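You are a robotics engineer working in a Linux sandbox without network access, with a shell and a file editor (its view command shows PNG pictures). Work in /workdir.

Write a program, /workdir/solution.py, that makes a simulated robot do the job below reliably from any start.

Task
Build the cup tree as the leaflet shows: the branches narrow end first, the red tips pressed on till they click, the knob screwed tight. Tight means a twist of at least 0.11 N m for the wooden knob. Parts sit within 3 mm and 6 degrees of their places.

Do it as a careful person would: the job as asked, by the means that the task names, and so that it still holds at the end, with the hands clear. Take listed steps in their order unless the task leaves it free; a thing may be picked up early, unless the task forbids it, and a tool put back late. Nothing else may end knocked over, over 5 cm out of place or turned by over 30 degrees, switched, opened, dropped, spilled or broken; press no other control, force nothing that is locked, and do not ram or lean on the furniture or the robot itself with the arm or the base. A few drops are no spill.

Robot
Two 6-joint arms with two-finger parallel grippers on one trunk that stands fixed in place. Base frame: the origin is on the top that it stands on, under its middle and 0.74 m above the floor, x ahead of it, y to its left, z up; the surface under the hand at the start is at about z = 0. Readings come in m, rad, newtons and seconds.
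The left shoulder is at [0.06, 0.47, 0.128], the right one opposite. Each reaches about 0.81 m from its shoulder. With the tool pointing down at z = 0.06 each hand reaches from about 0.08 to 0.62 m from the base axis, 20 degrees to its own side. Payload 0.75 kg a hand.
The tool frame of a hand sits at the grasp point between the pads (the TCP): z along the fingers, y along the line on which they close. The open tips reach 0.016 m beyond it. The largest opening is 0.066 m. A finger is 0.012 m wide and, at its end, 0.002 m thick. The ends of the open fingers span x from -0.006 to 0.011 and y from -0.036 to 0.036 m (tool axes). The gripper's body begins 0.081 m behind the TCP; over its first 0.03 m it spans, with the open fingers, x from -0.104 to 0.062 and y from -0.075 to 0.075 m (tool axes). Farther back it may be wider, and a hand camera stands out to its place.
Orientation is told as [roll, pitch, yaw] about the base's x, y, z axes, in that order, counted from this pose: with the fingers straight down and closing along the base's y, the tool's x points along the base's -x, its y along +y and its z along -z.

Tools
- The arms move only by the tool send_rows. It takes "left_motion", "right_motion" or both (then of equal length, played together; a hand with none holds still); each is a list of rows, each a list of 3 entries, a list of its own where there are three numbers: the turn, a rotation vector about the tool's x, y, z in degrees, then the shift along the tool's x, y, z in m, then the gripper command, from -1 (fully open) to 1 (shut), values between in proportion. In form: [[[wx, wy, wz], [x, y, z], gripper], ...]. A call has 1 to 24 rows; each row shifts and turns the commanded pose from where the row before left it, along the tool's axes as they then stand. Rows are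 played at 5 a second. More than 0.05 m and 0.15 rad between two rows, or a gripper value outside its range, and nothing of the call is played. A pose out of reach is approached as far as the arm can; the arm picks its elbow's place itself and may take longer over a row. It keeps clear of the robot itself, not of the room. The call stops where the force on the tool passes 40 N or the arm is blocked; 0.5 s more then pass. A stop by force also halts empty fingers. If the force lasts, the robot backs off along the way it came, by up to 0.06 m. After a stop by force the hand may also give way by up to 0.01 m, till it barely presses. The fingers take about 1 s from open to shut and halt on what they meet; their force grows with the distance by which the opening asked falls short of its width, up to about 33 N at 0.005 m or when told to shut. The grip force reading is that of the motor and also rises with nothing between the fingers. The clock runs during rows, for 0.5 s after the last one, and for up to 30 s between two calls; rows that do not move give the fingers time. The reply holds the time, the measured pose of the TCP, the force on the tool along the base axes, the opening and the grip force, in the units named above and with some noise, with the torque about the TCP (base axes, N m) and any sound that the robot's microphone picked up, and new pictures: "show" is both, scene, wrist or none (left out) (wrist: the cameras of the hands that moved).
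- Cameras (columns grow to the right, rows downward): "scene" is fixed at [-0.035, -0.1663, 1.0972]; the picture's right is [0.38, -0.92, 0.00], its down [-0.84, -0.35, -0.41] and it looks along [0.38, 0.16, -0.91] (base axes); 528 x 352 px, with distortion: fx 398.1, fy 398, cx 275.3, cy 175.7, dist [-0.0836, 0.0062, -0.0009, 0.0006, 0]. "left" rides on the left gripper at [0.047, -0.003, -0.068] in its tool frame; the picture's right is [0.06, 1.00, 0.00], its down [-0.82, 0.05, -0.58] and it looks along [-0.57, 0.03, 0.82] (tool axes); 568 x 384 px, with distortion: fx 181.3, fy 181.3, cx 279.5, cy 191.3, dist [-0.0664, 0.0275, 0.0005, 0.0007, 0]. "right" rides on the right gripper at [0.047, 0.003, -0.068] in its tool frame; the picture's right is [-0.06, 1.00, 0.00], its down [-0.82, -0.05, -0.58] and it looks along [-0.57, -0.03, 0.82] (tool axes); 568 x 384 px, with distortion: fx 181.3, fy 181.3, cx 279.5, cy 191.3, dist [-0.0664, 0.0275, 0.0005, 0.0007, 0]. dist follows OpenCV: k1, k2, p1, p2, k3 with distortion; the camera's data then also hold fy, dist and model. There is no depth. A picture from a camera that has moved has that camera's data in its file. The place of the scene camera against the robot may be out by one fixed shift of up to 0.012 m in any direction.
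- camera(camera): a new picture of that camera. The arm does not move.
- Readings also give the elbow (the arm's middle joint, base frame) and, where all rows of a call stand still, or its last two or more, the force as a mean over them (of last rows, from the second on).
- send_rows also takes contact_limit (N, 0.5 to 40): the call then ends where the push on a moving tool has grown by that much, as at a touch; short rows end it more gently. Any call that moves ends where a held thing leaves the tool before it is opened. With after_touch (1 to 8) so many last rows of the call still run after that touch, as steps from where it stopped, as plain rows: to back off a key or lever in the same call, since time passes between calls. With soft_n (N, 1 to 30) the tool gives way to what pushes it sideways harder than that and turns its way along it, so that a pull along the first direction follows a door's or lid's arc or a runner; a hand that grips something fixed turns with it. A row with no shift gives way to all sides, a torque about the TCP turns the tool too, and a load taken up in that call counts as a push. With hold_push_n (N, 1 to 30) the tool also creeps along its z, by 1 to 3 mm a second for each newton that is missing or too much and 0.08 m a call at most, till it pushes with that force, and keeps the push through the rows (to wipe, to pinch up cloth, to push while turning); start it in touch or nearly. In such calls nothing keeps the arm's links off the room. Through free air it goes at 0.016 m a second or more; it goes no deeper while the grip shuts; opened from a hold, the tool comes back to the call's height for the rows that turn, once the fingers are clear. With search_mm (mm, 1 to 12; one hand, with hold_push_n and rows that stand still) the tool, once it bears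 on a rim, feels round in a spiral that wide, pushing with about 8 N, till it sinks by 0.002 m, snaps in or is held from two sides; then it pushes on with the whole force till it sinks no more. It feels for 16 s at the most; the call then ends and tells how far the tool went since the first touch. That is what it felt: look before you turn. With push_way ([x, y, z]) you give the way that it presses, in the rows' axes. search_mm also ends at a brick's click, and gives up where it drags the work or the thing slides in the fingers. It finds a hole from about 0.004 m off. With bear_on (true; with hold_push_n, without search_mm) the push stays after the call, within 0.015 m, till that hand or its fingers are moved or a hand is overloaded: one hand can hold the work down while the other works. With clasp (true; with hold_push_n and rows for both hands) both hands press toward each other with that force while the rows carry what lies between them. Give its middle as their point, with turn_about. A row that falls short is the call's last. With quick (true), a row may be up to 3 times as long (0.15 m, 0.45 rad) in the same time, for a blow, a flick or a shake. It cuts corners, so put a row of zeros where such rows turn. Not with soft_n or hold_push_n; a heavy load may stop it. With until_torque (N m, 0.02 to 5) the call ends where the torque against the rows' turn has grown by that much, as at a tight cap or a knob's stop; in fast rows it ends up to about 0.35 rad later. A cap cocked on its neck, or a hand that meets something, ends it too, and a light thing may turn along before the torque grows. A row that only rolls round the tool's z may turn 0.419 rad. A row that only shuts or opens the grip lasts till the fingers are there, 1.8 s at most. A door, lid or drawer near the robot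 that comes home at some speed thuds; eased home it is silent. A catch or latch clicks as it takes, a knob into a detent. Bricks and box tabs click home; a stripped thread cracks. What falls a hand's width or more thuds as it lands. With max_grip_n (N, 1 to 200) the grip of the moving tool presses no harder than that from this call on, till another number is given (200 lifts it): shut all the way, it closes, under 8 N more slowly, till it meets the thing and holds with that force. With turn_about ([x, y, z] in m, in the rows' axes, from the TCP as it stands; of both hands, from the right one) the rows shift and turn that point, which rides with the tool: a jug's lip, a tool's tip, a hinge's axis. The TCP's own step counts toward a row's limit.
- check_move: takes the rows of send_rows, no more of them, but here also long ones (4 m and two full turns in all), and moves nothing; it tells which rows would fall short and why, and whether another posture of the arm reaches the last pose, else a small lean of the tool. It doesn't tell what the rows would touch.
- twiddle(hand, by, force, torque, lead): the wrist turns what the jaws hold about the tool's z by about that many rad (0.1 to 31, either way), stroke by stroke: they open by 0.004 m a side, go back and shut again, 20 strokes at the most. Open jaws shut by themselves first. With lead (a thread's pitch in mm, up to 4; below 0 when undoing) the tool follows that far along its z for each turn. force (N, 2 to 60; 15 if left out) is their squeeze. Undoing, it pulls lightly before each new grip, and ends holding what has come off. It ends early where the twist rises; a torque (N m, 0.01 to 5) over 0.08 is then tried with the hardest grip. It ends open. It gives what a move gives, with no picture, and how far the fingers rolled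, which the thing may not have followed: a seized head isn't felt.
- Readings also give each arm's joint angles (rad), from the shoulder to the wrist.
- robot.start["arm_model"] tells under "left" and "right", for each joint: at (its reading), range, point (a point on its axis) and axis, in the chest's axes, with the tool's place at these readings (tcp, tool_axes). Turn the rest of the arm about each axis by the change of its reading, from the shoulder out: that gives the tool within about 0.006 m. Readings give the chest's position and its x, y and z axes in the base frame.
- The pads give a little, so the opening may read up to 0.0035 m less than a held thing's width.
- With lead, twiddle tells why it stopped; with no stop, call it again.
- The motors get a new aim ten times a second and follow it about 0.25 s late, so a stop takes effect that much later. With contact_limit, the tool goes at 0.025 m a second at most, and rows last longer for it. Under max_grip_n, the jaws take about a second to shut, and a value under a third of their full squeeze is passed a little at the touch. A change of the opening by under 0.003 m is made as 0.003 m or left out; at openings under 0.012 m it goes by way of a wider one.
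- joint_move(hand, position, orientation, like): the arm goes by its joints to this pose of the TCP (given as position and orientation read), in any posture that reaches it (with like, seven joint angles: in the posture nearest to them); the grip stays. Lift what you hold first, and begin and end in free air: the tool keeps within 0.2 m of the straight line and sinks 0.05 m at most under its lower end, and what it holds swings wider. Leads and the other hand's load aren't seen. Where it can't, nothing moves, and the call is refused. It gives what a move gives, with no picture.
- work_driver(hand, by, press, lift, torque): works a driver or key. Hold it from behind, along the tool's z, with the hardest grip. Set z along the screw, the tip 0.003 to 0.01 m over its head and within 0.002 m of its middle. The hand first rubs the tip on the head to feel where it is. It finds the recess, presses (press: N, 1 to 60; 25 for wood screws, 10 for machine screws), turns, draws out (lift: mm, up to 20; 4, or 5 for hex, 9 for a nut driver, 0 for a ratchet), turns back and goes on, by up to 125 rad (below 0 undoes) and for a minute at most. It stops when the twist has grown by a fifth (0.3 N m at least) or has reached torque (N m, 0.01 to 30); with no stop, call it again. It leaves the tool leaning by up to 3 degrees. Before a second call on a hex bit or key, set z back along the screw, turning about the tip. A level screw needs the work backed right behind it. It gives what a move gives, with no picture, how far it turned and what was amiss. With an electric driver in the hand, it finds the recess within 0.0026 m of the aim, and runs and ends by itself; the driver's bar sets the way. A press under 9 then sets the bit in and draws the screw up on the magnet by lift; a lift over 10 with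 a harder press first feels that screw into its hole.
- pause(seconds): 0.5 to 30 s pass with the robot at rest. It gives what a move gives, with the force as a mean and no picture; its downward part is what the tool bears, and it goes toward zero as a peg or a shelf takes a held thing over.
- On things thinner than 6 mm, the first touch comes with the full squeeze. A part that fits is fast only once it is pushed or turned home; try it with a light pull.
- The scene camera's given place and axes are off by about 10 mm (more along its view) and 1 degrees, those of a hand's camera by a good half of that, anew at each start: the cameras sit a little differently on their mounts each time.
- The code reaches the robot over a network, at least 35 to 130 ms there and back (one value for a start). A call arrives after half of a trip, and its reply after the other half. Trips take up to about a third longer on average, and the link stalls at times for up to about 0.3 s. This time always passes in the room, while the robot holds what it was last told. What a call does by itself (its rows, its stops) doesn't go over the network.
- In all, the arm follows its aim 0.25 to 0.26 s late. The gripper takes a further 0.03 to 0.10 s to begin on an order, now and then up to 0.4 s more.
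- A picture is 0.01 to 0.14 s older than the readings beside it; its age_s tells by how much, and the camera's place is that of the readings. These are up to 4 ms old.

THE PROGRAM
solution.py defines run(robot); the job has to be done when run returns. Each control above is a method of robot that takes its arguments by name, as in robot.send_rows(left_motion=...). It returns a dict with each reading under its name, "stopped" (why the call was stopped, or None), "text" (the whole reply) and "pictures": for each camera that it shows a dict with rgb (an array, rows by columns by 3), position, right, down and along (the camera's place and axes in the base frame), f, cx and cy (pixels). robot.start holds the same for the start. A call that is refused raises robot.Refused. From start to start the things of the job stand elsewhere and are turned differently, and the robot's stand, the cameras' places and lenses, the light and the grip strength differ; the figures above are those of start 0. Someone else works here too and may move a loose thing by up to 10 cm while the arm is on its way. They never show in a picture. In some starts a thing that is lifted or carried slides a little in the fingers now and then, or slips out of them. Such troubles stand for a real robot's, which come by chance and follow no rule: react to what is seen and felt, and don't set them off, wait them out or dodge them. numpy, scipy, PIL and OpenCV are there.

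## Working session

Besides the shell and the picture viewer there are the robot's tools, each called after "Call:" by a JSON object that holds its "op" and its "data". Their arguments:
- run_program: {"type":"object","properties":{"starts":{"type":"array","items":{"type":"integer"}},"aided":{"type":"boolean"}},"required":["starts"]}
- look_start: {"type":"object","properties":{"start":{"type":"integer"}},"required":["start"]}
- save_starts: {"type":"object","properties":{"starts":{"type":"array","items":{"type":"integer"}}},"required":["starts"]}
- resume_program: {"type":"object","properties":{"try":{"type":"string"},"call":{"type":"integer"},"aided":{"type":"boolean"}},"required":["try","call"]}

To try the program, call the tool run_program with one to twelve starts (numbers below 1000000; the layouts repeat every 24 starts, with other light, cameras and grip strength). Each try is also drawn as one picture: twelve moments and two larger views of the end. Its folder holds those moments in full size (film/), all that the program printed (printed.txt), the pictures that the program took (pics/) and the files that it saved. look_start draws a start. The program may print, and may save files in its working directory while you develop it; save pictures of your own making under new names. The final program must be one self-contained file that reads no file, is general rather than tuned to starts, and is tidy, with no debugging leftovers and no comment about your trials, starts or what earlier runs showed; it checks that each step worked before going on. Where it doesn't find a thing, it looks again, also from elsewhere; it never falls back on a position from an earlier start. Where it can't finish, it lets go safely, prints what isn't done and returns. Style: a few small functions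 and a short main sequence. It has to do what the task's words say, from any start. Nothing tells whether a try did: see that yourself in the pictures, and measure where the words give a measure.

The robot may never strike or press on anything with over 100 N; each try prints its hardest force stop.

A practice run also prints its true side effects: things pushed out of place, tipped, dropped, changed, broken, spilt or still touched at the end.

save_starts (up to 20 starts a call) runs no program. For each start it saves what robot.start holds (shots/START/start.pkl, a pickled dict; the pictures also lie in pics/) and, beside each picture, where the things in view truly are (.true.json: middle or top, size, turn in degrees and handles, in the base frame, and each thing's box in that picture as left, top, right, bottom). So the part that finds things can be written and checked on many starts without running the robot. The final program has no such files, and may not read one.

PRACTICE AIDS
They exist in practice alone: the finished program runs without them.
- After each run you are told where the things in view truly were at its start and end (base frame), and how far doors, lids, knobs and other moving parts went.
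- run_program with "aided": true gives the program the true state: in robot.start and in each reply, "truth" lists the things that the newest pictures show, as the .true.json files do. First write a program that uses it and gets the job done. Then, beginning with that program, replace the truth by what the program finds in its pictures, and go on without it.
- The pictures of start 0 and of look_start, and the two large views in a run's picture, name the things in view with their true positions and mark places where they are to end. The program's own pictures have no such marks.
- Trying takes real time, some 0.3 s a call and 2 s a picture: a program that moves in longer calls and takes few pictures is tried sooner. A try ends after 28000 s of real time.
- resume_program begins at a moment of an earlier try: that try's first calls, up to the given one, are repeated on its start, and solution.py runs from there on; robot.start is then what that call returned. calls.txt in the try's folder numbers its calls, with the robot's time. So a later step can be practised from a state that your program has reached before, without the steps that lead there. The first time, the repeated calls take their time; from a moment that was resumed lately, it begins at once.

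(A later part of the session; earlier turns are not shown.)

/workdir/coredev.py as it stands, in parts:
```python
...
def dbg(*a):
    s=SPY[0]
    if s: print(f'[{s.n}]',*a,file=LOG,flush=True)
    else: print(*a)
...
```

```bash
cd /workdir && cat > lg3.sh <<'E'
#!/bin/bash
for d in $(ls -d runs/$1*); do echo "== $d"; grep -e DROP -e Trouble -e '\] rests' -e '\] bars' -e '\] bring' -e '\] put' -e '\] expect' -e '\] reached' -e "NOTE" $d/dbg.txt | grep -v -e "heard: snap'" -e 'torque grew' | awk '!/reached/ || p {print} {p=/bring/}' | sed -e 's/  */ /g' -e 's/\[ /[/g' | cut -c1-${2:-90} | head -${3:-60} | awk '{printf "%s | ", $0} END {print ""}'; done
E
chmod +x lg3.sh; ./lg3.sh 045_start20 80 70; ./lg3.sh 045_start3 80 9;  ./lg3.sh 045_start9 80 12;  ./lg3.sh 045_start15 100 20; grep '\] found' runs/045_start{3,9,15}/dbg.txt | awk '{print $(NF-3),$(NF-2),$(NF-1),$NF}' | uniq | head -5
```

```text
== runs/045_start20
[168] expect [300.2 133.7 0. ] 146.9 | [189] NOTE send_rows ['heard: thud'] | [189] DROPPED branch [352. 219. 217.] | [190] Trouble: the branch slipped out of the fingers | [217] bars [([0.371, 0.245], 0.5), ([0.335, 0.197], 0.15)] [0.69, 0.34] | [226] rests [367.7 242.8 6.3] 53.1 90.0 | [226] bring left 54.0 | [242] reached [0.3 -0.7 0.2] spin 0.0 2.13 | [325] rests [168.2 116.5 9.5] -123.6 0.0 | [389] rests [252.4 -35.3 9.5] 177.0 0.0 | [450] rests [322.5 6.2 9.5] -111.1 0.0 | [450] bring right 20.0 | [479] reached [0.4 0.2 0.1] spin 190.0 2.6 | [483] put [150. -10. 0.] [0. 0. 1.] [-0.06 0.32 -0.95] | [505] rests [148.7 -11.5 9.5] -73.7 0.0 | [520] NOTE send_rows ['heard: thud'] | [520] DROPPED red tip [226. 34. 231.] | [521] Trouble: the red tip slipped out of the fingers | [554] rests [392.7 58.7 9.1] 172.8 90.0 | [573] expect [228. 155.6 0. ] 144.9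 | [574] Trouble: neither hand can get at the red tip | [613] expect [228.9 160.3 0. ] -19.8 | [623] rests [392.3 60.2 9.1] 174.8 90.0 | [623] bring left 90.0 | [640] reached [1.5 2. -0.4] spin 0.0 1.97 | [644] put [424.7 148.2 9.1] [-0.5 -0.87 0. ] [-0.04 -0.07 -1. ] | [672] rests [323.5 -111.1 9.5] 152.3 0.0 | [672] bring right 20.0 | [682] reached [0.3 -0.6 -0.1] spin 280.0 2.56 | [686] put [150. -40. 0.] [0. 0. 1.] [-0.06 0.33 -0.94] | [714] rests [146.7 -43.8 9.5] 134.9 0.0 | [781] rests [419.5 146.7 9.1] -118.4 90.0 | [781] bring left 61.0 | [787] Trouble: the red tip is not where it was | [824] rests [442.9 99.2 9.1] 23.0 90.0 | [824] Trouble: neither hand can get at the red tip | [862] rests [441.7 97.8 9.1] 13.3 90.0 | [862] Trouble: neither hand can get at the red tip | [897] rests [442.5 100.1 9.1] 21.3 90.0 | [897] Trouble: neither hand can get at the red tip | [936] rests [442.8 100.2 9.1] 21.2 90.0 | [936] Trouble: neither hand can get at the red tip | [969] rests [440.9 98.2 9.1] -157.9 90.0 | [969] bring right -37.0 | [985] reached [-0.2 -1.1 3.1] spin 180.0 0.83 | [989] put [150. -40. 0.] [0. 0. 1.] [-0.55 -0.2 -0.81] | [1014] rests [144.6 -37.1 9.5] 95.8 180.0 | [1014] bring right 144.0 | [1030] reached [-0.6 1.1 2.2] spin 100.0 2.21 | [1034] put [249.5 -40. 9.1] [-1. 0. 0.] [-0.8 -0. -0.59] | [1062] rests [236.3 -37.5 9.1] 179.2 90.0 | [1062] bring left 61.0 | [1076] reached [0.1 -1.4 2.2] spin 0.0 2.08 | [1080] put [415.2 221.8 9.1] [0.5 0.87 0. ] [-0.23 -0.4 -0.89] | [1110] rests [417.1 225.3 9.1] 59.0 90.0 | [1110] bring left 90.0 | [1123] reached [-0.5 0.9 -0.2] spin 0.0 2.28 | [1127] put [415.2 221.8 9.1] [0.5 0.87 0. ] [0.03 0.05 -1. ] | [1158] rests [417.3 222.5 9.1] -117.8 90.0 | [1158] bring left 90.0 | [1171] reached [-0.5 -0. -2.3] spin 0.0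 2.3 | [1175] put [415.2 221.8 9.1] [0.5 0.87 0. ] [-0.01 -0.01 -1. ] | [1203] rests [419. 224.6 9.1] 59.5 90.0 | [1203] bring left 61.0 | [1218] reached [-0.7 0.5 -0.7] spin 0.0 2.16 | [1222] put [420. 230. 0.] [0. 0. 1.] [-0.15 -0.84 -0.51] | [1237] Trouble: no red tip comes to stand within reach | [1276] rests [421.9 225.6 9.5] -11.6 180.0 | [1276] bring left 144.0 | [1295] reached [0.7 -0.9 -0.3] spin 70.0 2.3 | 
== runs/045_start3
[43] NOTE send_rows ['heard: thud'] | [43] DROPPED branch [225. 191. 169.] | [44] Trouble: the branch slipped out of the fingers | [72] bars [([0.212, 0.263], 0.36)] [0.71] | [169] expect [257.1 106. 0. ] -21.7 | [216] rests [210.6 267.2 6.3] 105.4 90.0 | [237] expect [266.7 81.6 0. ] -21.9 | [238] Trouble: neither hand can get at the branch | [264] bars [([0.212, 0.266], 0.41), ([0.275, 0.026], 0.3)] [0.7, 0.37] | 
== runs/045_start9
[73] DROPPED branch [363. 251. 167.] | [74] Trouble: the branch slipped out of the fingers | [102] bars [([0.431, 0.269], 0.46)] [0.73] | [183] expect [264.5 153. 0. ] -44.9 | [193] rests [431.8 267.3 6.3] 12.4 90.0 | [193] Trouble: neither hand can get at the branch | [217] bars [([0.431, 0.269], 0.44)] [0.72] | [226] rests [431.8 263.3 6.3] -168.7 90.0 | [226] Trouble: neither hand can get at the branch | [252] bars [([0.431, 0.269], 0.44)] [0.72] | [260] rests [431.7 265.1 6.3] 12.4 90.0 | [260] Trouble: neither hand can get at the branch | 
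== runs/045_start15
[36] NOTE send_rows ['heard: thud, thud'] | [36] DROPPED branch [298. 155. 170.] | [37] Trouble: the branch slipped out of the fingers | [65] bars [([0.314, 0.185], 0.52), ([0.35, 0.233], 0.15)] [0.52, 0.41] | [78] Trouble: the fingers did not close on the branch | [108] bars [([0.317, 0.188], 0.5), ([0.281, 0.14], 0.17)] [0.53, 0.31] | [117] bars [([0.317, 0.188], 0.52), ([0.098, 0.461], 0.24), ([0.281, 0.14], 0.17)] [0.54, 0.33, 0.22 | [121] Trouble: the branch is not where it was | [150] bars [([0.314, 0.185], 0.52), ([0.35, 0.233], 0.17)] [0.58, 0.41] | [154] Trouble: the branch is not where it was | [183] bars [([0.314, 0.185], 0.49)] [0.54] | [191] bars [([0.317, 0.188], 0.49), ([0.281, 0.14], 0.16)] [0.53, 0.29] | [195] Trouble: the branch is not where it was | [224] bars [([0.317, 0.188], 0.52), ([0.281, 0.14], 0.17)] [0.5, 0.28] | [233] bars [([0.317, 0.188], 0.51), ([0.281, 0.14], 0.17)] [0.52, 0.28] | [237] Trouble: the branch is not where it was | [266] bars [([0.317, 0.188], 0.5), ([0.281, 0.14], 0.16)] [0.54, 0.28] | [274] bars [([0.314, 0.185], 0.52), ([0.35, 0.233], 0.17)] [0.54, 0.38] | [278] Trouble: the branch is not where it was | [307] bars [([0.314, 0.185], 0.51), ([0.35, 0.233], 0.16)] [0.59, 0.43] | 
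[[0.44, 0.2], [0.49, -0.56]]
[[0.44, 0.2], [0.49, -0.57]]
[[0.44, 0.2], [0.49, -0.56]]
[[0.51, 0.13], [0.52, -0.56]]
[[0.51, 0.13], [0.53, -0.57]]
```

```bash
cd /workdir && ls && wc -l src/*.py && cat mk.sh && cat src/z_main.py
```

```text
__pycache__
a1.py
a10.py
a11.py
a12.py
a13.py
a14.py
a15.py
a16.py
a17.py
a18.py
a19.py
a2.py
a3.py
a4.py
a5.py
a6.py
a7.py
a8.py
a9.py
an.py
b1.py
b2.py
b3.py
b4.py
b5.py
b6.py
b7.py
c1.py
c2.py
c3.py
c4.py
c5.py
c6.py
c7.py
c8.py
c9.py
core.py
coredev.py
d1.py
d2.py
d3.py
d4.py
d5.py
dbg.txt
e1.py
e2.py
e3.py
ed.py
ex
explore_lib.txt
feas.py
fing.py
fing2.py
fit0.py
fit1.py
fit2.py
good_dev_040.py
good_dev_041.py
kin.py
lg.sh
lg2.sh
lg3.sh
mk.sh
mont.py
pics
runs
sh.py
shn.py
shots
solution.py
src
start0
v
vis.py
  180 src/a_geom.py
  226 src/b_vision.py
  120 src/c_parts.py
  167 src/d_find.py
   76 src/dev.py
  213 src/e_hand.py
  108 src/f_plan.py
  199 src/g_bench.py
  272 src/h_pick.py
  307 src/i_build.py
  118 src/j_knob.py
   66 src/z_main.py
 2052 total
#!/bin/bash
# mk.sh [experiment files]: build solution.py (no argument: the final, stripped file)
cd /workdir; cat src/[a-z]_*.py > core.py; cat core.py src/dev.py > coredev.py
if [ -n "$1" ]; then cat coredev.py "$@" > solution.py; else grep -v '  #D$' core.py > solution.py; fi
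python3 -m py_compile solution.py


# ------------------------------------------------------------------- the job

ALL_SOCKETS, ROUNDS = set(range(4)), 10


def left_to_do(bench):
    jobs = [(4 - len(bench.branches), "%d of the branches not in"), (4 - len(bench.clicked), "%d of the red tips not pressed on")]
    return [words % count for count, words in jobs if count] + ["the knob not tight"] * (not bench.tight)


def build(bench):
    move_stand(bench, place_in_reach(bench))
    while len(bench.branches) < 4:
        fit_branch(bench, next_socket(bench, BRANCH, ALL_SOCKETS - set(bench.branches)))
    while len(bench.clicked) < 4:
        k = next_socket(bench, TIP, ALL_SOCKETS - bench.clicked)
        if k not in bench.tips:
            fit_tip(bench, k)
        if k not in bench.clicked:
            press_tip(bench, k)
    if not bench.knob:
        start_knob(bench)
    tighten_knob(bench)


def back_off(bench):
    """Draw the hands back from what they were working on, and up as far as that is plainly clear."""
    for hand in (bench.hand, bench.helper):
        if bench.stand and open_air(hand).clearance(hand.q)[0] < 0:
            if not hand.part:
                hand.set_opening(min(hand.opening + 0.012, FULL_OPENING))
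            space = Space(hand.arm, bench.obstacles(), hand.opening, hand.part.spheres if hand.part else ())
            least = min(space.clearance(hand.q)[0] - 0.002, ROOM)
            for way in (unit(Z - hand.pose.z), Z, Z, Z, Z, Z):
                postures = hand.arm.through(straight(hand.aimed, hand.aimed + 0.035 * way, 0.012))
                if hand.arm.ease(postures) > 0 and space.clearance(postures[-1])[0] > least:
                    hand.play(postures[1:])
                if open_air(hand).clearance(hand.q)[0] > 0:
                    break


def attempt(robot, step, *arguments):
    """Take a step. False if it met with trouble."""
    try:
        step(*arguments)
        return True
    except (Trouble, robot.Refused) as trouble:
        print("Trouble:", trouble)
        dbg("Trouble:", trouble)  #D
        return False


def run(robot):
    bench = Bench(robot)
    for _ in range(ROUNDS):
        surveyed = attempt(robot, survey, bench)
        if surveyed and not left_to_do(bench):
            break
        if not (surveyed and attempt(robot, build, bench)):
            bench.setbacks += 1
            attempt(robot, back_off, bench)
    attempt(robot, put_away, bench)
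    attempt(robot, bench.park, bench.hand)
    print("Not done: " + ", ".join(left_to_do(bench)) if left_to_do(bench) else "The cup tree is built.")
```

```bash
cd /workdir && cat src/g_bench.py src/h_pick.py
```

```text
# ----------------------------------------------------------------- the bench

HOME = np.array([0, -0.33, 1.59, 0, 1.9, 0])
ALL_THINGS = Block(Pose([0.5, 0, 0]), [1, 2, 0.54])
LOW_THINGS = Block(Pose([0.5, 0, 0]), [1, 2, 0.06])
BACK_OF_TABLE = 0.4
STAND_AREA, FALL_AREA = Chart((0.23, 0.1), 0.33, 0.005), Chart((0.3, 0.15), 0.4, 0.003)
SURVEY_POINTS = np.array([[0.44, 0.34, 0], [0.44, 0.1, 0], [0.46, -0.18, 0], [0.17, -0.03, 0], [0.17, 0.22, 0]])


class Bench:
    """The hands, and what is known of the things on the table and of the job's progress."""

    def __init__(self, robot):
        self.hand, self.helper = Hand(robot, "left"), Hand(robot, "right")
        self.stand = self.holder = self.first_steel = None
        self.leaflets, self.loose = [], []
        self.branches, self.tips, self.knob = {}, {}, None
        self.clicked, self.awkward, self.tight, self.setbacks = set(), set(), False, 0

    @property
    def tree(self):
        """The shape of the stand with what is on it, in the stand's frame."""
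        parts = [*self.branches.values(), *self.tips.values(), self.knob]
        return STAND + [rod for part in parts if part for rod in part.rods]

    def missing(self, kind):
        """How many parts of this kind are nowhere to be found."""
        parts = [*self.loose, *self.branches.values(), *self.tips.values(), self.knob, self.hand.part, self.helper.part]
        return max((1 if kind is KNOB else 4) - sum(part.kind is kind for part in parts if part), 0)

    def surroundings(self, but=None):
        """All obstacles apart from the tree."""
        things = ROBOT + [Block(pose @ LEAFLET, LEAFLET_SIZE) for pose in self.leaflets]
        things += [Block(self.holder + HOLDER_SIZE * Z / 2, HOLDER_SIZE)] if self.holder else []
        return things + [rod for part in self.loose if part is not but for rod in part.rods]

    def obstacles(self, but=None):
        return self.surroundings(but) + placed(self.tree, self.stand)

    def travel(self, hand, posture, obstacles=None):
        carried = hand.part.spheres if hand.part else ()
        space = Space(hand.arm, (obstacles or self.obstacles()) + [LOW_THINGS], hand.opening, carried)
        if not hand.follow(space.route(hand.aim, posture)):
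            raise Trouble("the %s arm was stopped on its way" % hand.side)

    def fly(self, hand, posture):
        """Travel above all that may stand on the table, unless the way begins or ends lower."""
        low = self.stand and open_air(hand).clearance([hand.q, posture]).min() < 0
        self.travel(hand, posture, self.obstacles() if low else ROBOT + [ALL_THINGS])

    def park(self, hand):
        if norm(hand.q - HOME) > 0.1:
            self.fly(hand, HOME)


def open_air(hand):
    return Space(hand.arm, ROBOT + [ALL_THINGS], FULL_OPENING, hand.part.spheres if hand.part else ())


def overview(bench, hand, point, distance):
    """A picture of a point on the table, taken from above all things."""
    postures = vantages(hand, open_air(hand), point, distance)
    if not len(postures):
        return []
    bench.fly(hand, min(postures[:max(8, len(postures) // 2)], key=lambda q: abs(q[5])))
    return [hand.look_past()]


def look_round(bench, hand, point, count, close=False):
    """Pictures of a point from postures that differ as much as they can."""
    space = Space(hand.arm, bench.obstacles() + [LOW_THINGS], FULL_OPENING) if close else open_air(hand)
    for distance in (0.16, 0.21, 0.28, 0.34, 0.42)[0 if close else 2:]:
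        postures = vantages(hand, space, point, distance)
        if len(postures) > 20:
            break
    chosen, views = [hand.q], []
    for _ in range(min(count, len(postures))):
        apart = np.linalg.norm((postures[:, None] - chosen) * [1, 1, 1, 1, 1, 0.4], axis=2).min(1)
        chosen.append(postures[np.argmax(apart)])
    chosen = chosen[1:]
    while chosen:
        bench.fly(hand, chosen.pop(np.argmin([norm((q - hand.q) * JOINT_WEIGHT) for q in chosen])))
        views.append(hand.look_past())
    return views


def survey(bench):
    """Look the table over and find all things. The first time, the stand serves to correct the arm."""
    hand = bench.hand
    bench.park(bench.helper)
    views = [view for point in SURVEY_POINTS for view in overview(bench, hand, point, 0.43)]
    rough = spot_stand(views, STAND_AREA) or bench.stand or Pose(SURVEY_POINTS.mean(0))
    views += look_round(bench, hand, rough @ STAND_MIDDLE, 6)
    if hand.calibrated:
        bench.stand = locate_tree(bench, views, np.pi / 2)
        check_tree(bench, views)
    else:
        bench.stand = calibrate(hand, views, spot_stand(views, STAND_AREA) or rough)
    find_things(bench, views)
    if bench.missing(BRANCH) or bench.missing(TIP) or bench.missing(KNOB):
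        further = SURVEY_POINTS + 0.1 * unit(SURVEY_POINTS - SURVEY_POINTS.mean(0) + RNG.normal(0, 0.1, (5, 3)) * [1, 1, 0])
        views += [view for point in further for view in overview(bench, hand, point, 0.36)]
        find_things(bench, views)
    if bench.first_steel is None:
        bench.first_steel = cv2.dilate(np.nan_to_num(steeliness(FALL_AREA.colours(views, 0.008))), np.ones((7, 7)))


def call_helper(bench):
    """Correct the right arm by the stand too, so that both arms agree on where things are."""
    helper, arm = bench.helper, bench.helper.arm
    seen = calibrate(helper, look_round(bench, helper, bench.stand @ STAND_MIDDLE, 9), bench.stand)
    twist = wrap(bench.stand.yaw - seen.yaw, np.pi)
    arm.offsets[0] += arm.mirror * twist
    arm.shoulder = arm.shoulder + bench.stand.p - seen.turned(about(2, twist), arm.shoulder).p
    dbg('helper', deg(twist), mm(arm.shoulder))  #D


def fit_tree(bench, views, rough, doubt):
    """Fit the tree from a rough place, with a yaw within `doubt` of that known."""
    guess = Pose(rough.p, bench.stand.R)
    guess = Fit([(view, ROUND_STAND, ()) for view in views], guess, guess.p, freedom([0.01 * X, 0.01 * Y]), (16, 6)).pose
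    guess = best_yaw(views, bench.tree[len(ROUND_STAND):], guess, np.arange(-doubt, doubt, 0.06))
    return Fit([(view, bench.tree, ()) for view in views], guess, guess.p, freedom([0.003 * X, 0.003 * Y], [0.05 * Z]), (6,))


def locate_tree(bench, views, doubt):
    """The stand's pose; it is sought where it should be and where the pictures show something like its foot."""
    places = [bench.stand] + [spot_stand(views, chart) for chart in (Chart(bench.stand.p, 0.15, 0.005), STAND_AREA)]
    fit = max((fit_tree(bench, views, place, doubt) for place in places if place), key=lambda fit: fit.match)
    dbg('locate', round(fit.match, 2), mm(fit.pose.p), deg(fit.pose.yaw))  #D
    if fit.match < 0.4:
        raise Trouble("the stand is not to be seen")
    return fit.pose


def fit_in_socket(sights, k):
    """Fit the branch in socket k, which has some play there, to (view, blockers) in the stand's frame."""
    seat = BRANCH_SEATS[k]
    free = freedom([*0.0004 * np.eye(3), 0.002 * seat.z], [0.04 * seat.R[:, 0], 0.015 * seat.R[:, 1]])
    return Fit([(view, BRANCH.shape[1:], STAND + blockers) for view, blockers in sights], seat, seat @ (SOCKET_DEPTH / 2 * Z), free)


def shows_colour(views, likeness, point):
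    """Whether most of the pictures have a colour at this point."""
    pixels = [(view, view.project(point[None, None])) for view in views]
    scores = [likeness(sample(tint(view), uv)).item() for view, uv in pixels if view.shows(uv[0])[0]]
    dbg('colour', np.round(np.sort(scores), 1))  #D
    return len(scores) > 0 and np.median(scores) > 0.4


def check_tree(bench, views):
    """Bring what is known of the tree up to date with the pictures."""
    local = [(view.moved_to(bench.stand.inv @ view.pose), []) for view in views]
    fits = [fit_in_socket(local, k) for k in range(4)]
    tips = [Part(TIP, fit.pose @ BRANCH_END @ Pose(-TIP_DEPTH * Z)) for fit in fits]
    dbg('tree', [round(float(fit.match), 2) for fit in fits])  #D
    bench.tips = {k: tip for k, tip in enumerate(tips) if shows_colour(views, redness, bench.stand @ tip.middle)}
    bench.branches = {k: Part(BRANCH, fit.pose) for k, fit in enumerate(fits)
                      if k in bench.tips or fit.match > (0.35 if k in bench.branches else 0.42)}
    bench.clicked &= set(bench.tips)
    on_top = shows_colour(views, woodiness, bench.stand @ ((STUD_TOP + 0.012) * Z))
    bench.knob = (bench.knob or Part(KNOB, KNOB_STARTED)) if on_top else None
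    bench.tight &= on_top


def on_table(views, kind, pose):
    """Fit a part's place on the table."""
    free = freedom([0.004 * X, 0.004 * Y], [0.05 * Z])
    return Fit([(view, kind.shape, ()) for view in views], pose, Part(kind, pose).middle, free, (5,))


def find_things(bench, views):
    bench.leaflets = [pose for pose in spot_leaflets(views, TABLE) if pose.p[0] > BACK_OF_TABLE]

    def in_the_open(pose):
        behind = [leaflet.inv @ pose.p for leaflet in bench.leaflets]
        return pose.p[0] > -0.03 and not any(x > 0 and abs(y) < 0.21 + 0.5 * x for x, y, _ in behind)

    holders = [pose for pose in spot_holders(views, TABLE) if in_the_open(pose)]
    row = [rod for slot in SLOTS for rod in placed(BRANCH.shape, slot)]
    bench.holder, bench.loose = (holders or [None])[0], []
    if bench.holder:
        rough = Fit([(view, row, ()) for view in views], bench.holder, bench.holder.p, freedom([0.002 * X, 0.002 * Y], [0.02 * Z]), (4,)).pose
        fits = [on_table(views, BRANCH, rough @ slot) for slot in SLOTS]
        dbg('branches', [round(float(f.match), 2) for f in fits])  #D
        bench.loose += [Part(BRANCH, fit.pose) for fit in fits if fit.match > 0.4]
    again = bench.first_steel is not None
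    for kind, spot in ((TIP, spot_tips), (KNOB, spot_knobs)):
        poses = [pose for pose in spot(views, TABLE) if in_the_open(pose)][:bench.missing(kind)]
        bench.loose += [Part(kind, on_table(views, kind, pose).pose, doubtful=again) for pose in poses]
    if again and bench.missing(BRANCH):
        bars = [pose for pose in spot_bars(views, FALL_AREA, bench.first_steel) if in_the_open(pose)]
        fits = sorted((on_table(views, BRANCH, resting(BRANCH, pose.p, pose.yaw, LYING)) for pose in bars), key=lambda fit: -fit.match)
        dbg('bars', [(np.round(p.p[:2], 3).tolist(), round(float(p.score), 2)) for p in bars], [round(float(f.match), 2) for f in fits])  #D
        bench.loose += [Part(BRANCH, fit.pose, doubtful=True) for fit in fits[:bench.missing(BRANCH)] if fit.match > 0.4]
    dbg('found', [(p.kind.name[:3], *np.round(p.pose.p[:2], 3).tolist()) for p in bench.loose], [np.round(p.p[:2], 2).tolist() for p in bench.leaflets])  #D


# ------------------------------------------------- picking up and putting down

LEAN, ELBOW_ROOM = np.radians(20), 0.18
ALL_ROUND = np.radians(np.arange(0, 360, 10))


def leaning(grasp, lean=LEAN, pad=PAD):
    """A hold (a thing's pose in the tool's frame) that leans its lower end into the camera's sight."""
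    return Pose(pad, about(1, lean + np.pi)) @ Pose(-grasp * Z)


def on_roll_axis(hand, grasp):
    """A hold that keeps a thing's axis on that of the wrist's last joint."""
    return hand.arm.bias.inv @ Pose((PAD[2] + grasp) * Z, about(1, np.pi))


def usual_hold(hand, kind):
    return on_roll_axis(hand, kind.grasp) if kind is KNOB else leaning(kind.grasp)


def other_holds(part):
    """Holds for a part that is hard to get at, the best first. With all but the last, a toppled part
    can be set down a quarter turn nearer to standing."""
    if part.standing:
        return [leaning(part.kind.grasp, lean) for lean in np.radians([20, 35, -20, 50, -35])]
    tilt = np.degrees(np.arccos(np.clip(part.pose.z[2], -1, 1)))
    pad = PAD + max(0.013 - (part.pose @ (part.kind.waist * Z))[2], 0) * Z
    return [leaning(part.kind.waist, lean, pad) for lean in np.radians([tilt - 36, 53 - tilt, tilt - 29, 60 - tilt, tilt])]


def way_to_take(bench, hand, part, hold):
    space = Space(hand.arm, bench.obstacles(but=part), part.kind.width + 0.019)

    def liking(tool, q):
        headroom = space.room([tool + 0.08 * Z, tool + 0.105 * Z, tool + 0.13 * Z])[1]
        return 30 * np.clip(headroom, 0, ROOM) - 0.1 * abs(q[5]) - 0.2 * abs(q[3])

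    spins = ALL_ROUND if abs(part.pose.z[2]) > 0.7 else [0, np.pi]
    return best_way(space, part.pose, hold, [0.06 * Z, 0.03 * Z, 0.004 * Z], spins, liking)


def seek(sights, part):
    """Fit a loose part to these sights, from where it should be and, failing a good match, from places round it."""
    free = freedom([0.004 * X, 0.004 * Y, 0.001 * Z], [0.005 * X, 0.005 * Y, 0.05 * Z])
    fits = [Fit(sights, part.pose, part.middle, free)]
    if fits[0].match < 0.72:
        fits += [Fit(sights, part.pose + by, part.middle + by, free) for by in Chart((0, 0), 0.014, 0.007).points.reshape(-1, 3)]
    return max(fits, key=lambda fit: fit.match)


def fit_rests(view, part, rests, blockers):
    """Find the part's colour in a picture and fit each of these rests (yaw, tilt) there; none if it doesn't show."""
    kind, chart = part.kind, Chart(part.middle, 0.1, 0.002)
    spots = (spot_bars if kind is BRANCH else spot_tips if kind is TIP else spot_knobs)([view], chart)
    place = min((spot.p for spot in spots), key=lambda place: norm(place - part.middle), default=Z)
    if norm(place - part.middle) > 0.05:
        return []
    poses = [resting(kind, place, *rest) for rest in rests]
    if kind is not BRANCH:
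        pixel, waists = view.project(place + kind.waist * Z), [pose @ (kind.waist * Z) for pose in poses]
        poses = [pose + (view.at_height(pixel, waist[2]) - waist) for pose, waist in zip(poses, waists)]
    free = freedom([0.003 * X, 0.003 * Y, 0.001 * Z], [0.01 * X, 0.01 * Y, 0.12 * Z])
    return [Fit([(view, kind.shape, blockers)], pose, Part(kind, pose).middle, free, (8, 4)) for pose in poses]


def inspect(bench, part):
    """Look at a doubtful part from several sides, to learn where and how it rests."""
    kind, tilts = part.kind, (LYING, ON_RIMS) if part.kind is KNOB else (LYING,)
    rests = [(0, 0), (0, UPSIDE_DOWN), *itertools.product(ALL_ROUND[::3], tilts)]
    if kind is BRANCH:
        rests = [(bearing(way * part.pose.z), LYING) for way in (1, -1)]
    views = look_round(bench, bench.hand, part.middle, 4, close=True)
    fits = list(filter(None, (fit_rests(view, part, rests, placed(bench.tree, bench.stand)) for view in views)))
    evidence = np.array([[fit.count * (fit.match - 0.4) for fit in row] for row in fits]).reshape(-1, len(rests))
    dbg('inspect', kind.name, len(fits), np.round(evidence.sum(0), 0))  #D
    best = np.argmax(evidence.sum(0))
    if evidence[:, best].sum() <= 0:
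        raise Trouble("the %s is not where it was" % kind.name)
    seen = Part(kind, fits[np.argmax(evidence[:, best])][best].pose)
    part.pose, part.doubtful = resting(kind, seen.middle, bearing(seen.pose.z), rests[best][1]), False
    dbg('rests', mm(part.middle), deg(bearing(seen.pose.z)), deg(rests[best][1]))  #D


def reach_for(bench, hand, part, hold):
    """Bring the open fingers round a loose part, looking at it on the way down. Returns the hold that comes of it."""
    kind, way = part.kind, way_to_take(bench, hand, part, hold)
    if way is None:
        raise Trouble("the %s hand cannot get at the %s" % (hand.side, kind.name))
    hand.set_opening(kind.width + 0.019)
    bench.travel(hand, way.postures[0])
    others = [rod for other in bench.loose if other is not part for rod in other.rods]
    grasp = (hold.inv @ PAD) * Z
    for height in (0.06, 0.025):
        hand.settle(part.pose.spun(way.spin) @ hold.inv + height * Z, within=0.003)
        fit = seek([(hand.look(), kind.shape, others)], part)
        dbg('see', kind.name, round(fit.match, 2), fit.count, mm(fit.pose.p - part.pose.p))  #D
        if fit.match < 0.4:
            raise Trouble("the %s is not where it was" % kind.name)
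        part.pose = part.pose + (fit.pose @ grasp - part.pose @ grasp) * [1, 1, 0]
    goal = part.pose.spun(way.spin) @ hold.inv
    if part.standing:
        hand.settle(goal)
    else:
        hand.creep(goal + 0.004 * Z, -Z, PAD)
        hand.feed(goal + 0.004 * Z, -Z, 0.004, 0.003)
    dbg('reached', mm(hand.pose.p - goal.p), 'spin', deg(way.spin), round(way.merit, 2))  #D
    return hold + (hand.pose.inv @ (part.pose @ grasp) - hold @ grasp) * [1, 0, 1]


def pick(bench, hand, part, hold):
    """Take a loose part and lift it. A lying branch that turns out to be taken by its narrow end is left there."""
    hold = reach_for(bench, hand, part, hold)
    hand.set_opening(0)
    dbg('grip', hand.opening)  #D
    if abs(hand.opening - part.kind.width) > 0.004:
        raise Trouble("the fingers did not close on the %s" % part.kind.name)
    if part.kind is BRANCH and not part.standing and hand.opening < BRANCH.width - 0.0011:
        part.pose = resting(BRANCH, part.middle, bearing(-part.pose.z), LYING)
        return let_go(hand, 0.06 * Z)
    bench.loose.remove(part)
    part.pose, part.guess, part.views, part.balked, hand.part = hold, hold, [], False, part
    rise(hand, 0.03)
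    rise(hand, 0.04)
    check_hold(hand, hand.look())


def rise(hand, height):
    if not hand.shift(height * Z, 0.012):
        raise Trouble("the %s hand was stopped as it rose" % hand.side)


def play_in_fingers(kind, shift, tilt):
    """The motions of a part between the pads. The knob's round head doesn't show its tilt."""
    return freedom([shift * X, 0.0007 * Y, shift * Z], [0.006 * X, (0.006 if kind is KNOB else tilt) * Y, 0.006 * Z])


def check_hold(hand, view):
    """Measure anew how the part lies in the fingers."""
    part = hand.part
    sight = (view.moved_to(hand.camera), part.kind.shape, ())
    small, large = play_in_fingers(part.kind, 0.0015, 0.025), play_in_fingers(part.kind, 0.004, 0.1)
    firm, slid = Fit([sight], part.pose, PAD, 0.3 * small, (2,)), Fit([sight], part.pose, PAD, large, (24, 8))
    if slid.match > firm.match + 0.1:
        part.guess, part.views = slid.pose, []
    part.views.append(sight)
    fit = Fit(part.views, part.guess, PAD, small, (6,))
    dbg('hold', *np.round([firm.match, slid.match, fit.match], 2), len(part.views), mm(fit.pose.p), mm(slid.pose.p - fit.pose.p), deg(np.arctan2(-fit.pose.z[0], -fit.pose.z[2])))  #D
    part.pose = fit.pose


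def let_go(hand, back):
    """Open the fingers round what they hold and draw them back."""
    width, hand.part = hand.opening, None
    hand.set_opening(width + 0.016)
    hand.shift(back, 0.012)


def put_down(bench, hand):
    """Set the held part on the table, at the first free place that the hand can get to."""
    part = hand.part
    space = Space(hand.arm, bench.obstacles(), part.kind.width + 0.016)
    ways = ((place, best_way(space, place, part.pose, [0.05 * Z, 0.01 * Z], ALL_ROUND, lambda tool, q: -0.1 * norm(q - hand.q)))
            for place in free_places(bench, part.kind, hand))
    place, way = next(((place, way) for place, way in ways if way and way.roomy), (None, None))
    if way is None:
        raise Trouble("there is no place to put the %s down" % part.kind.name)
    dbg('put', mm(place.p), np.round(place.z, 2), np.round(way.tool.z, 2))  #D
    bench.travel(hand, way.postures[0])
    check_hold(hand, hand.look())
    above = place.spun(way.spin) @ part.pose.inv + 0.007 * Z
    hand.creep(above, -Z, part.pose.p)
    hand.nudge(above + -hand.feed(above, -Z, 0.014, 0.003) * Z)
    bench.loose.append(Part(part.kind, place, doubtful=True))
    let_go(hand, 0.06 * Z)


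def free_places(bench, kind, hand):
    """Poses for the part in this hand, where it reaches and the left hand can take the part well.
    The best come first, and those nearest to standing."""
    points = Chart((0.27, 0.2), 0.33, 0.03).points.reshape(-1, 3)
    room = np.min([thing.distance(points + 0.01 * Z) for thing in bench.obstacles()], 0) - kind.length / 2
    room = np.minimum(room, np.linalg.norm(points - bench.stand.p, axis=1) - 0.14)
    reach = np.max([np.linalg.norm((points - h.arm.shoulder)[:, :2], axis=1) for h in (hand, bench.hand)], 0)
    cost = 3 * np.maximum(0.06 - room, 0) + 3 * np.maximum(reach - 0.52, 0) + 0.1 * np.linalg.norm(points - hand.pose.p, axis=1)
    points = points[[k for k in np.argsort(cost) if room[k] > 0.01 and 0.05 < points[k, 0] < 0.5][:60]]
    lean = np.arccos(np.clip(-hand.part.pose.z[2], -1, 1))
    rests = [[(0, 0)], [(yaw, LYING) for yaw in ALL_ROUND[::6]], [(0, UPSIDE_DOWN)]][kind is BRANCH:]
    for place in (resting(kind, point, yaw, tilt) for alike in rests for point in points for yaw, tilt in alike if abs(tilt - lean) < 1.15):
        part = Part(kind, place)
        way = way_to_take(bench, bench.hand, part, usual_hold(bench.hand, kind) if part.standing else other_holds(part)[0])
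        if way and way.merit > 1.4:
            yield place


def put_back(bench):
    """Stand the held branch in an empty slot of the holder, or else lay it on the table."""
    hand = bench.hand
    slots = [bench.holder @ slot for slot in SLOTS] if bench.holder else []
    mouths = [slot + SLOT_DEPTH * Z for slot in slots if all(norm(part.pose.p - slot.p) > 0.02 for part in bench.loose)]
    space = Space(hand.arm, bench.obstacles(), BRANCH.width + 0.016)
    ways = [(best_way(space, mouth, hand.part.pose, [0.03 * Z, 0 * Z, -SLOT_DEPTH * Z], ALL_ROUND), mouth) for mouth in mouths]
    way, mouth = max(ways, key=lambda pair: pair[0].merit if pair[0] else -9, default=(None, None))
    if way is None:
        return put_down(bench, hand)

    def locate():
        check_hold(hand, hand.look())
        return mouth

    slide_on(bench, way, locate, SLOT_DEPTH, lambda mouth: sunk(hand, mouth) > ENGAGED)
    bench.loose.append(Part(BRANCH, mouth + -SLOT_DEPTH * Z))
    let_go(hand, 0.05 * Z)


def put_away(bench):
    """Empty both hands."""
    if bench.helper.part:
        put_down(bench, bench.helper)
    bench.park(bench.helper)
    if bench.hand.part and bench.hand.part.kind is BRANCH:
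        put_back(bench)
    elif bench.hand.part:
        put_down(bench, bench.hand)


def ways_to_bring(bench, part):
    """For each hand and hold with which a part can be taken at all: merit, hand, hold.
    After setbacks the merits vary, so that a way that failed isn't taken each time."""
    for hand, (rank, hold) in itertools.product((bench.hand, bench.helper), enumerate(other_holds(part))):
        way = way_to_take(bench, hand, part, hold)
        if way:
            yield way.merit - 0.5 * rank - 0.4 * (hand is bench.helper) + 0.2 * bench.setbacks * RNG.normal(), hand, hold


def bring(bench, part):
    """Move a part that is far off, close to the tree or toppled, so that the left hand can take it in the usual way."""
    _, hand, hold = max(ways_to_bring(bench, part), key=lambda way: way[0], default=(0, None, None))
    if hand is None and norm(part.middle - bench.stand.p) < ELBOW_ROOM:
        return move_stand(bench, place_in_reach(bench, part.middle))
    if hand is None:
        raise Trouble("neither hand can get at the %s" % part.kind.name)
    dbg('bring', hand.side, deg(np.arctan2(-hold.z[0], -hold.z[2])))  #D
    if hand is bench.helper:
        bench.park(bench.hand)
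        if not hand.calibrated:
            call_helper(bench)
    pick(bench, hand, part, hold)
    put_away(bench)


def fetch(bench, kind):
    """Take a loose part of this kind into the left hand, unless it holds one."""
    hand, hold = bench.hand, usual_hold(bench.hand, kind)
    if hand.part and hand.part.kind is kind and not hand.part.balked:
        return
    put_away(bench)
    for _ in range(12):
        parts = [part for part in bench.loose if part.kind is kind]
        if not parts:
            raise Trouble("no loose %s is to be seen" % kind.name)
        ways = [part.standing and way_to_take(bench, hand, part, hold) for part in parts]
        merits = [way.merit if way else -9 for way in ways]
        part = parts[np.argmax(merits)]
        if part.doubtful:
            inspect(bench, part)
        elif max(merits) < 0.6:
            bring(bench, part)
        else:
            return pick(bench, hand, part, hold)
    raise Trouble("no %s comes to stand within reach" % kind.name)
```

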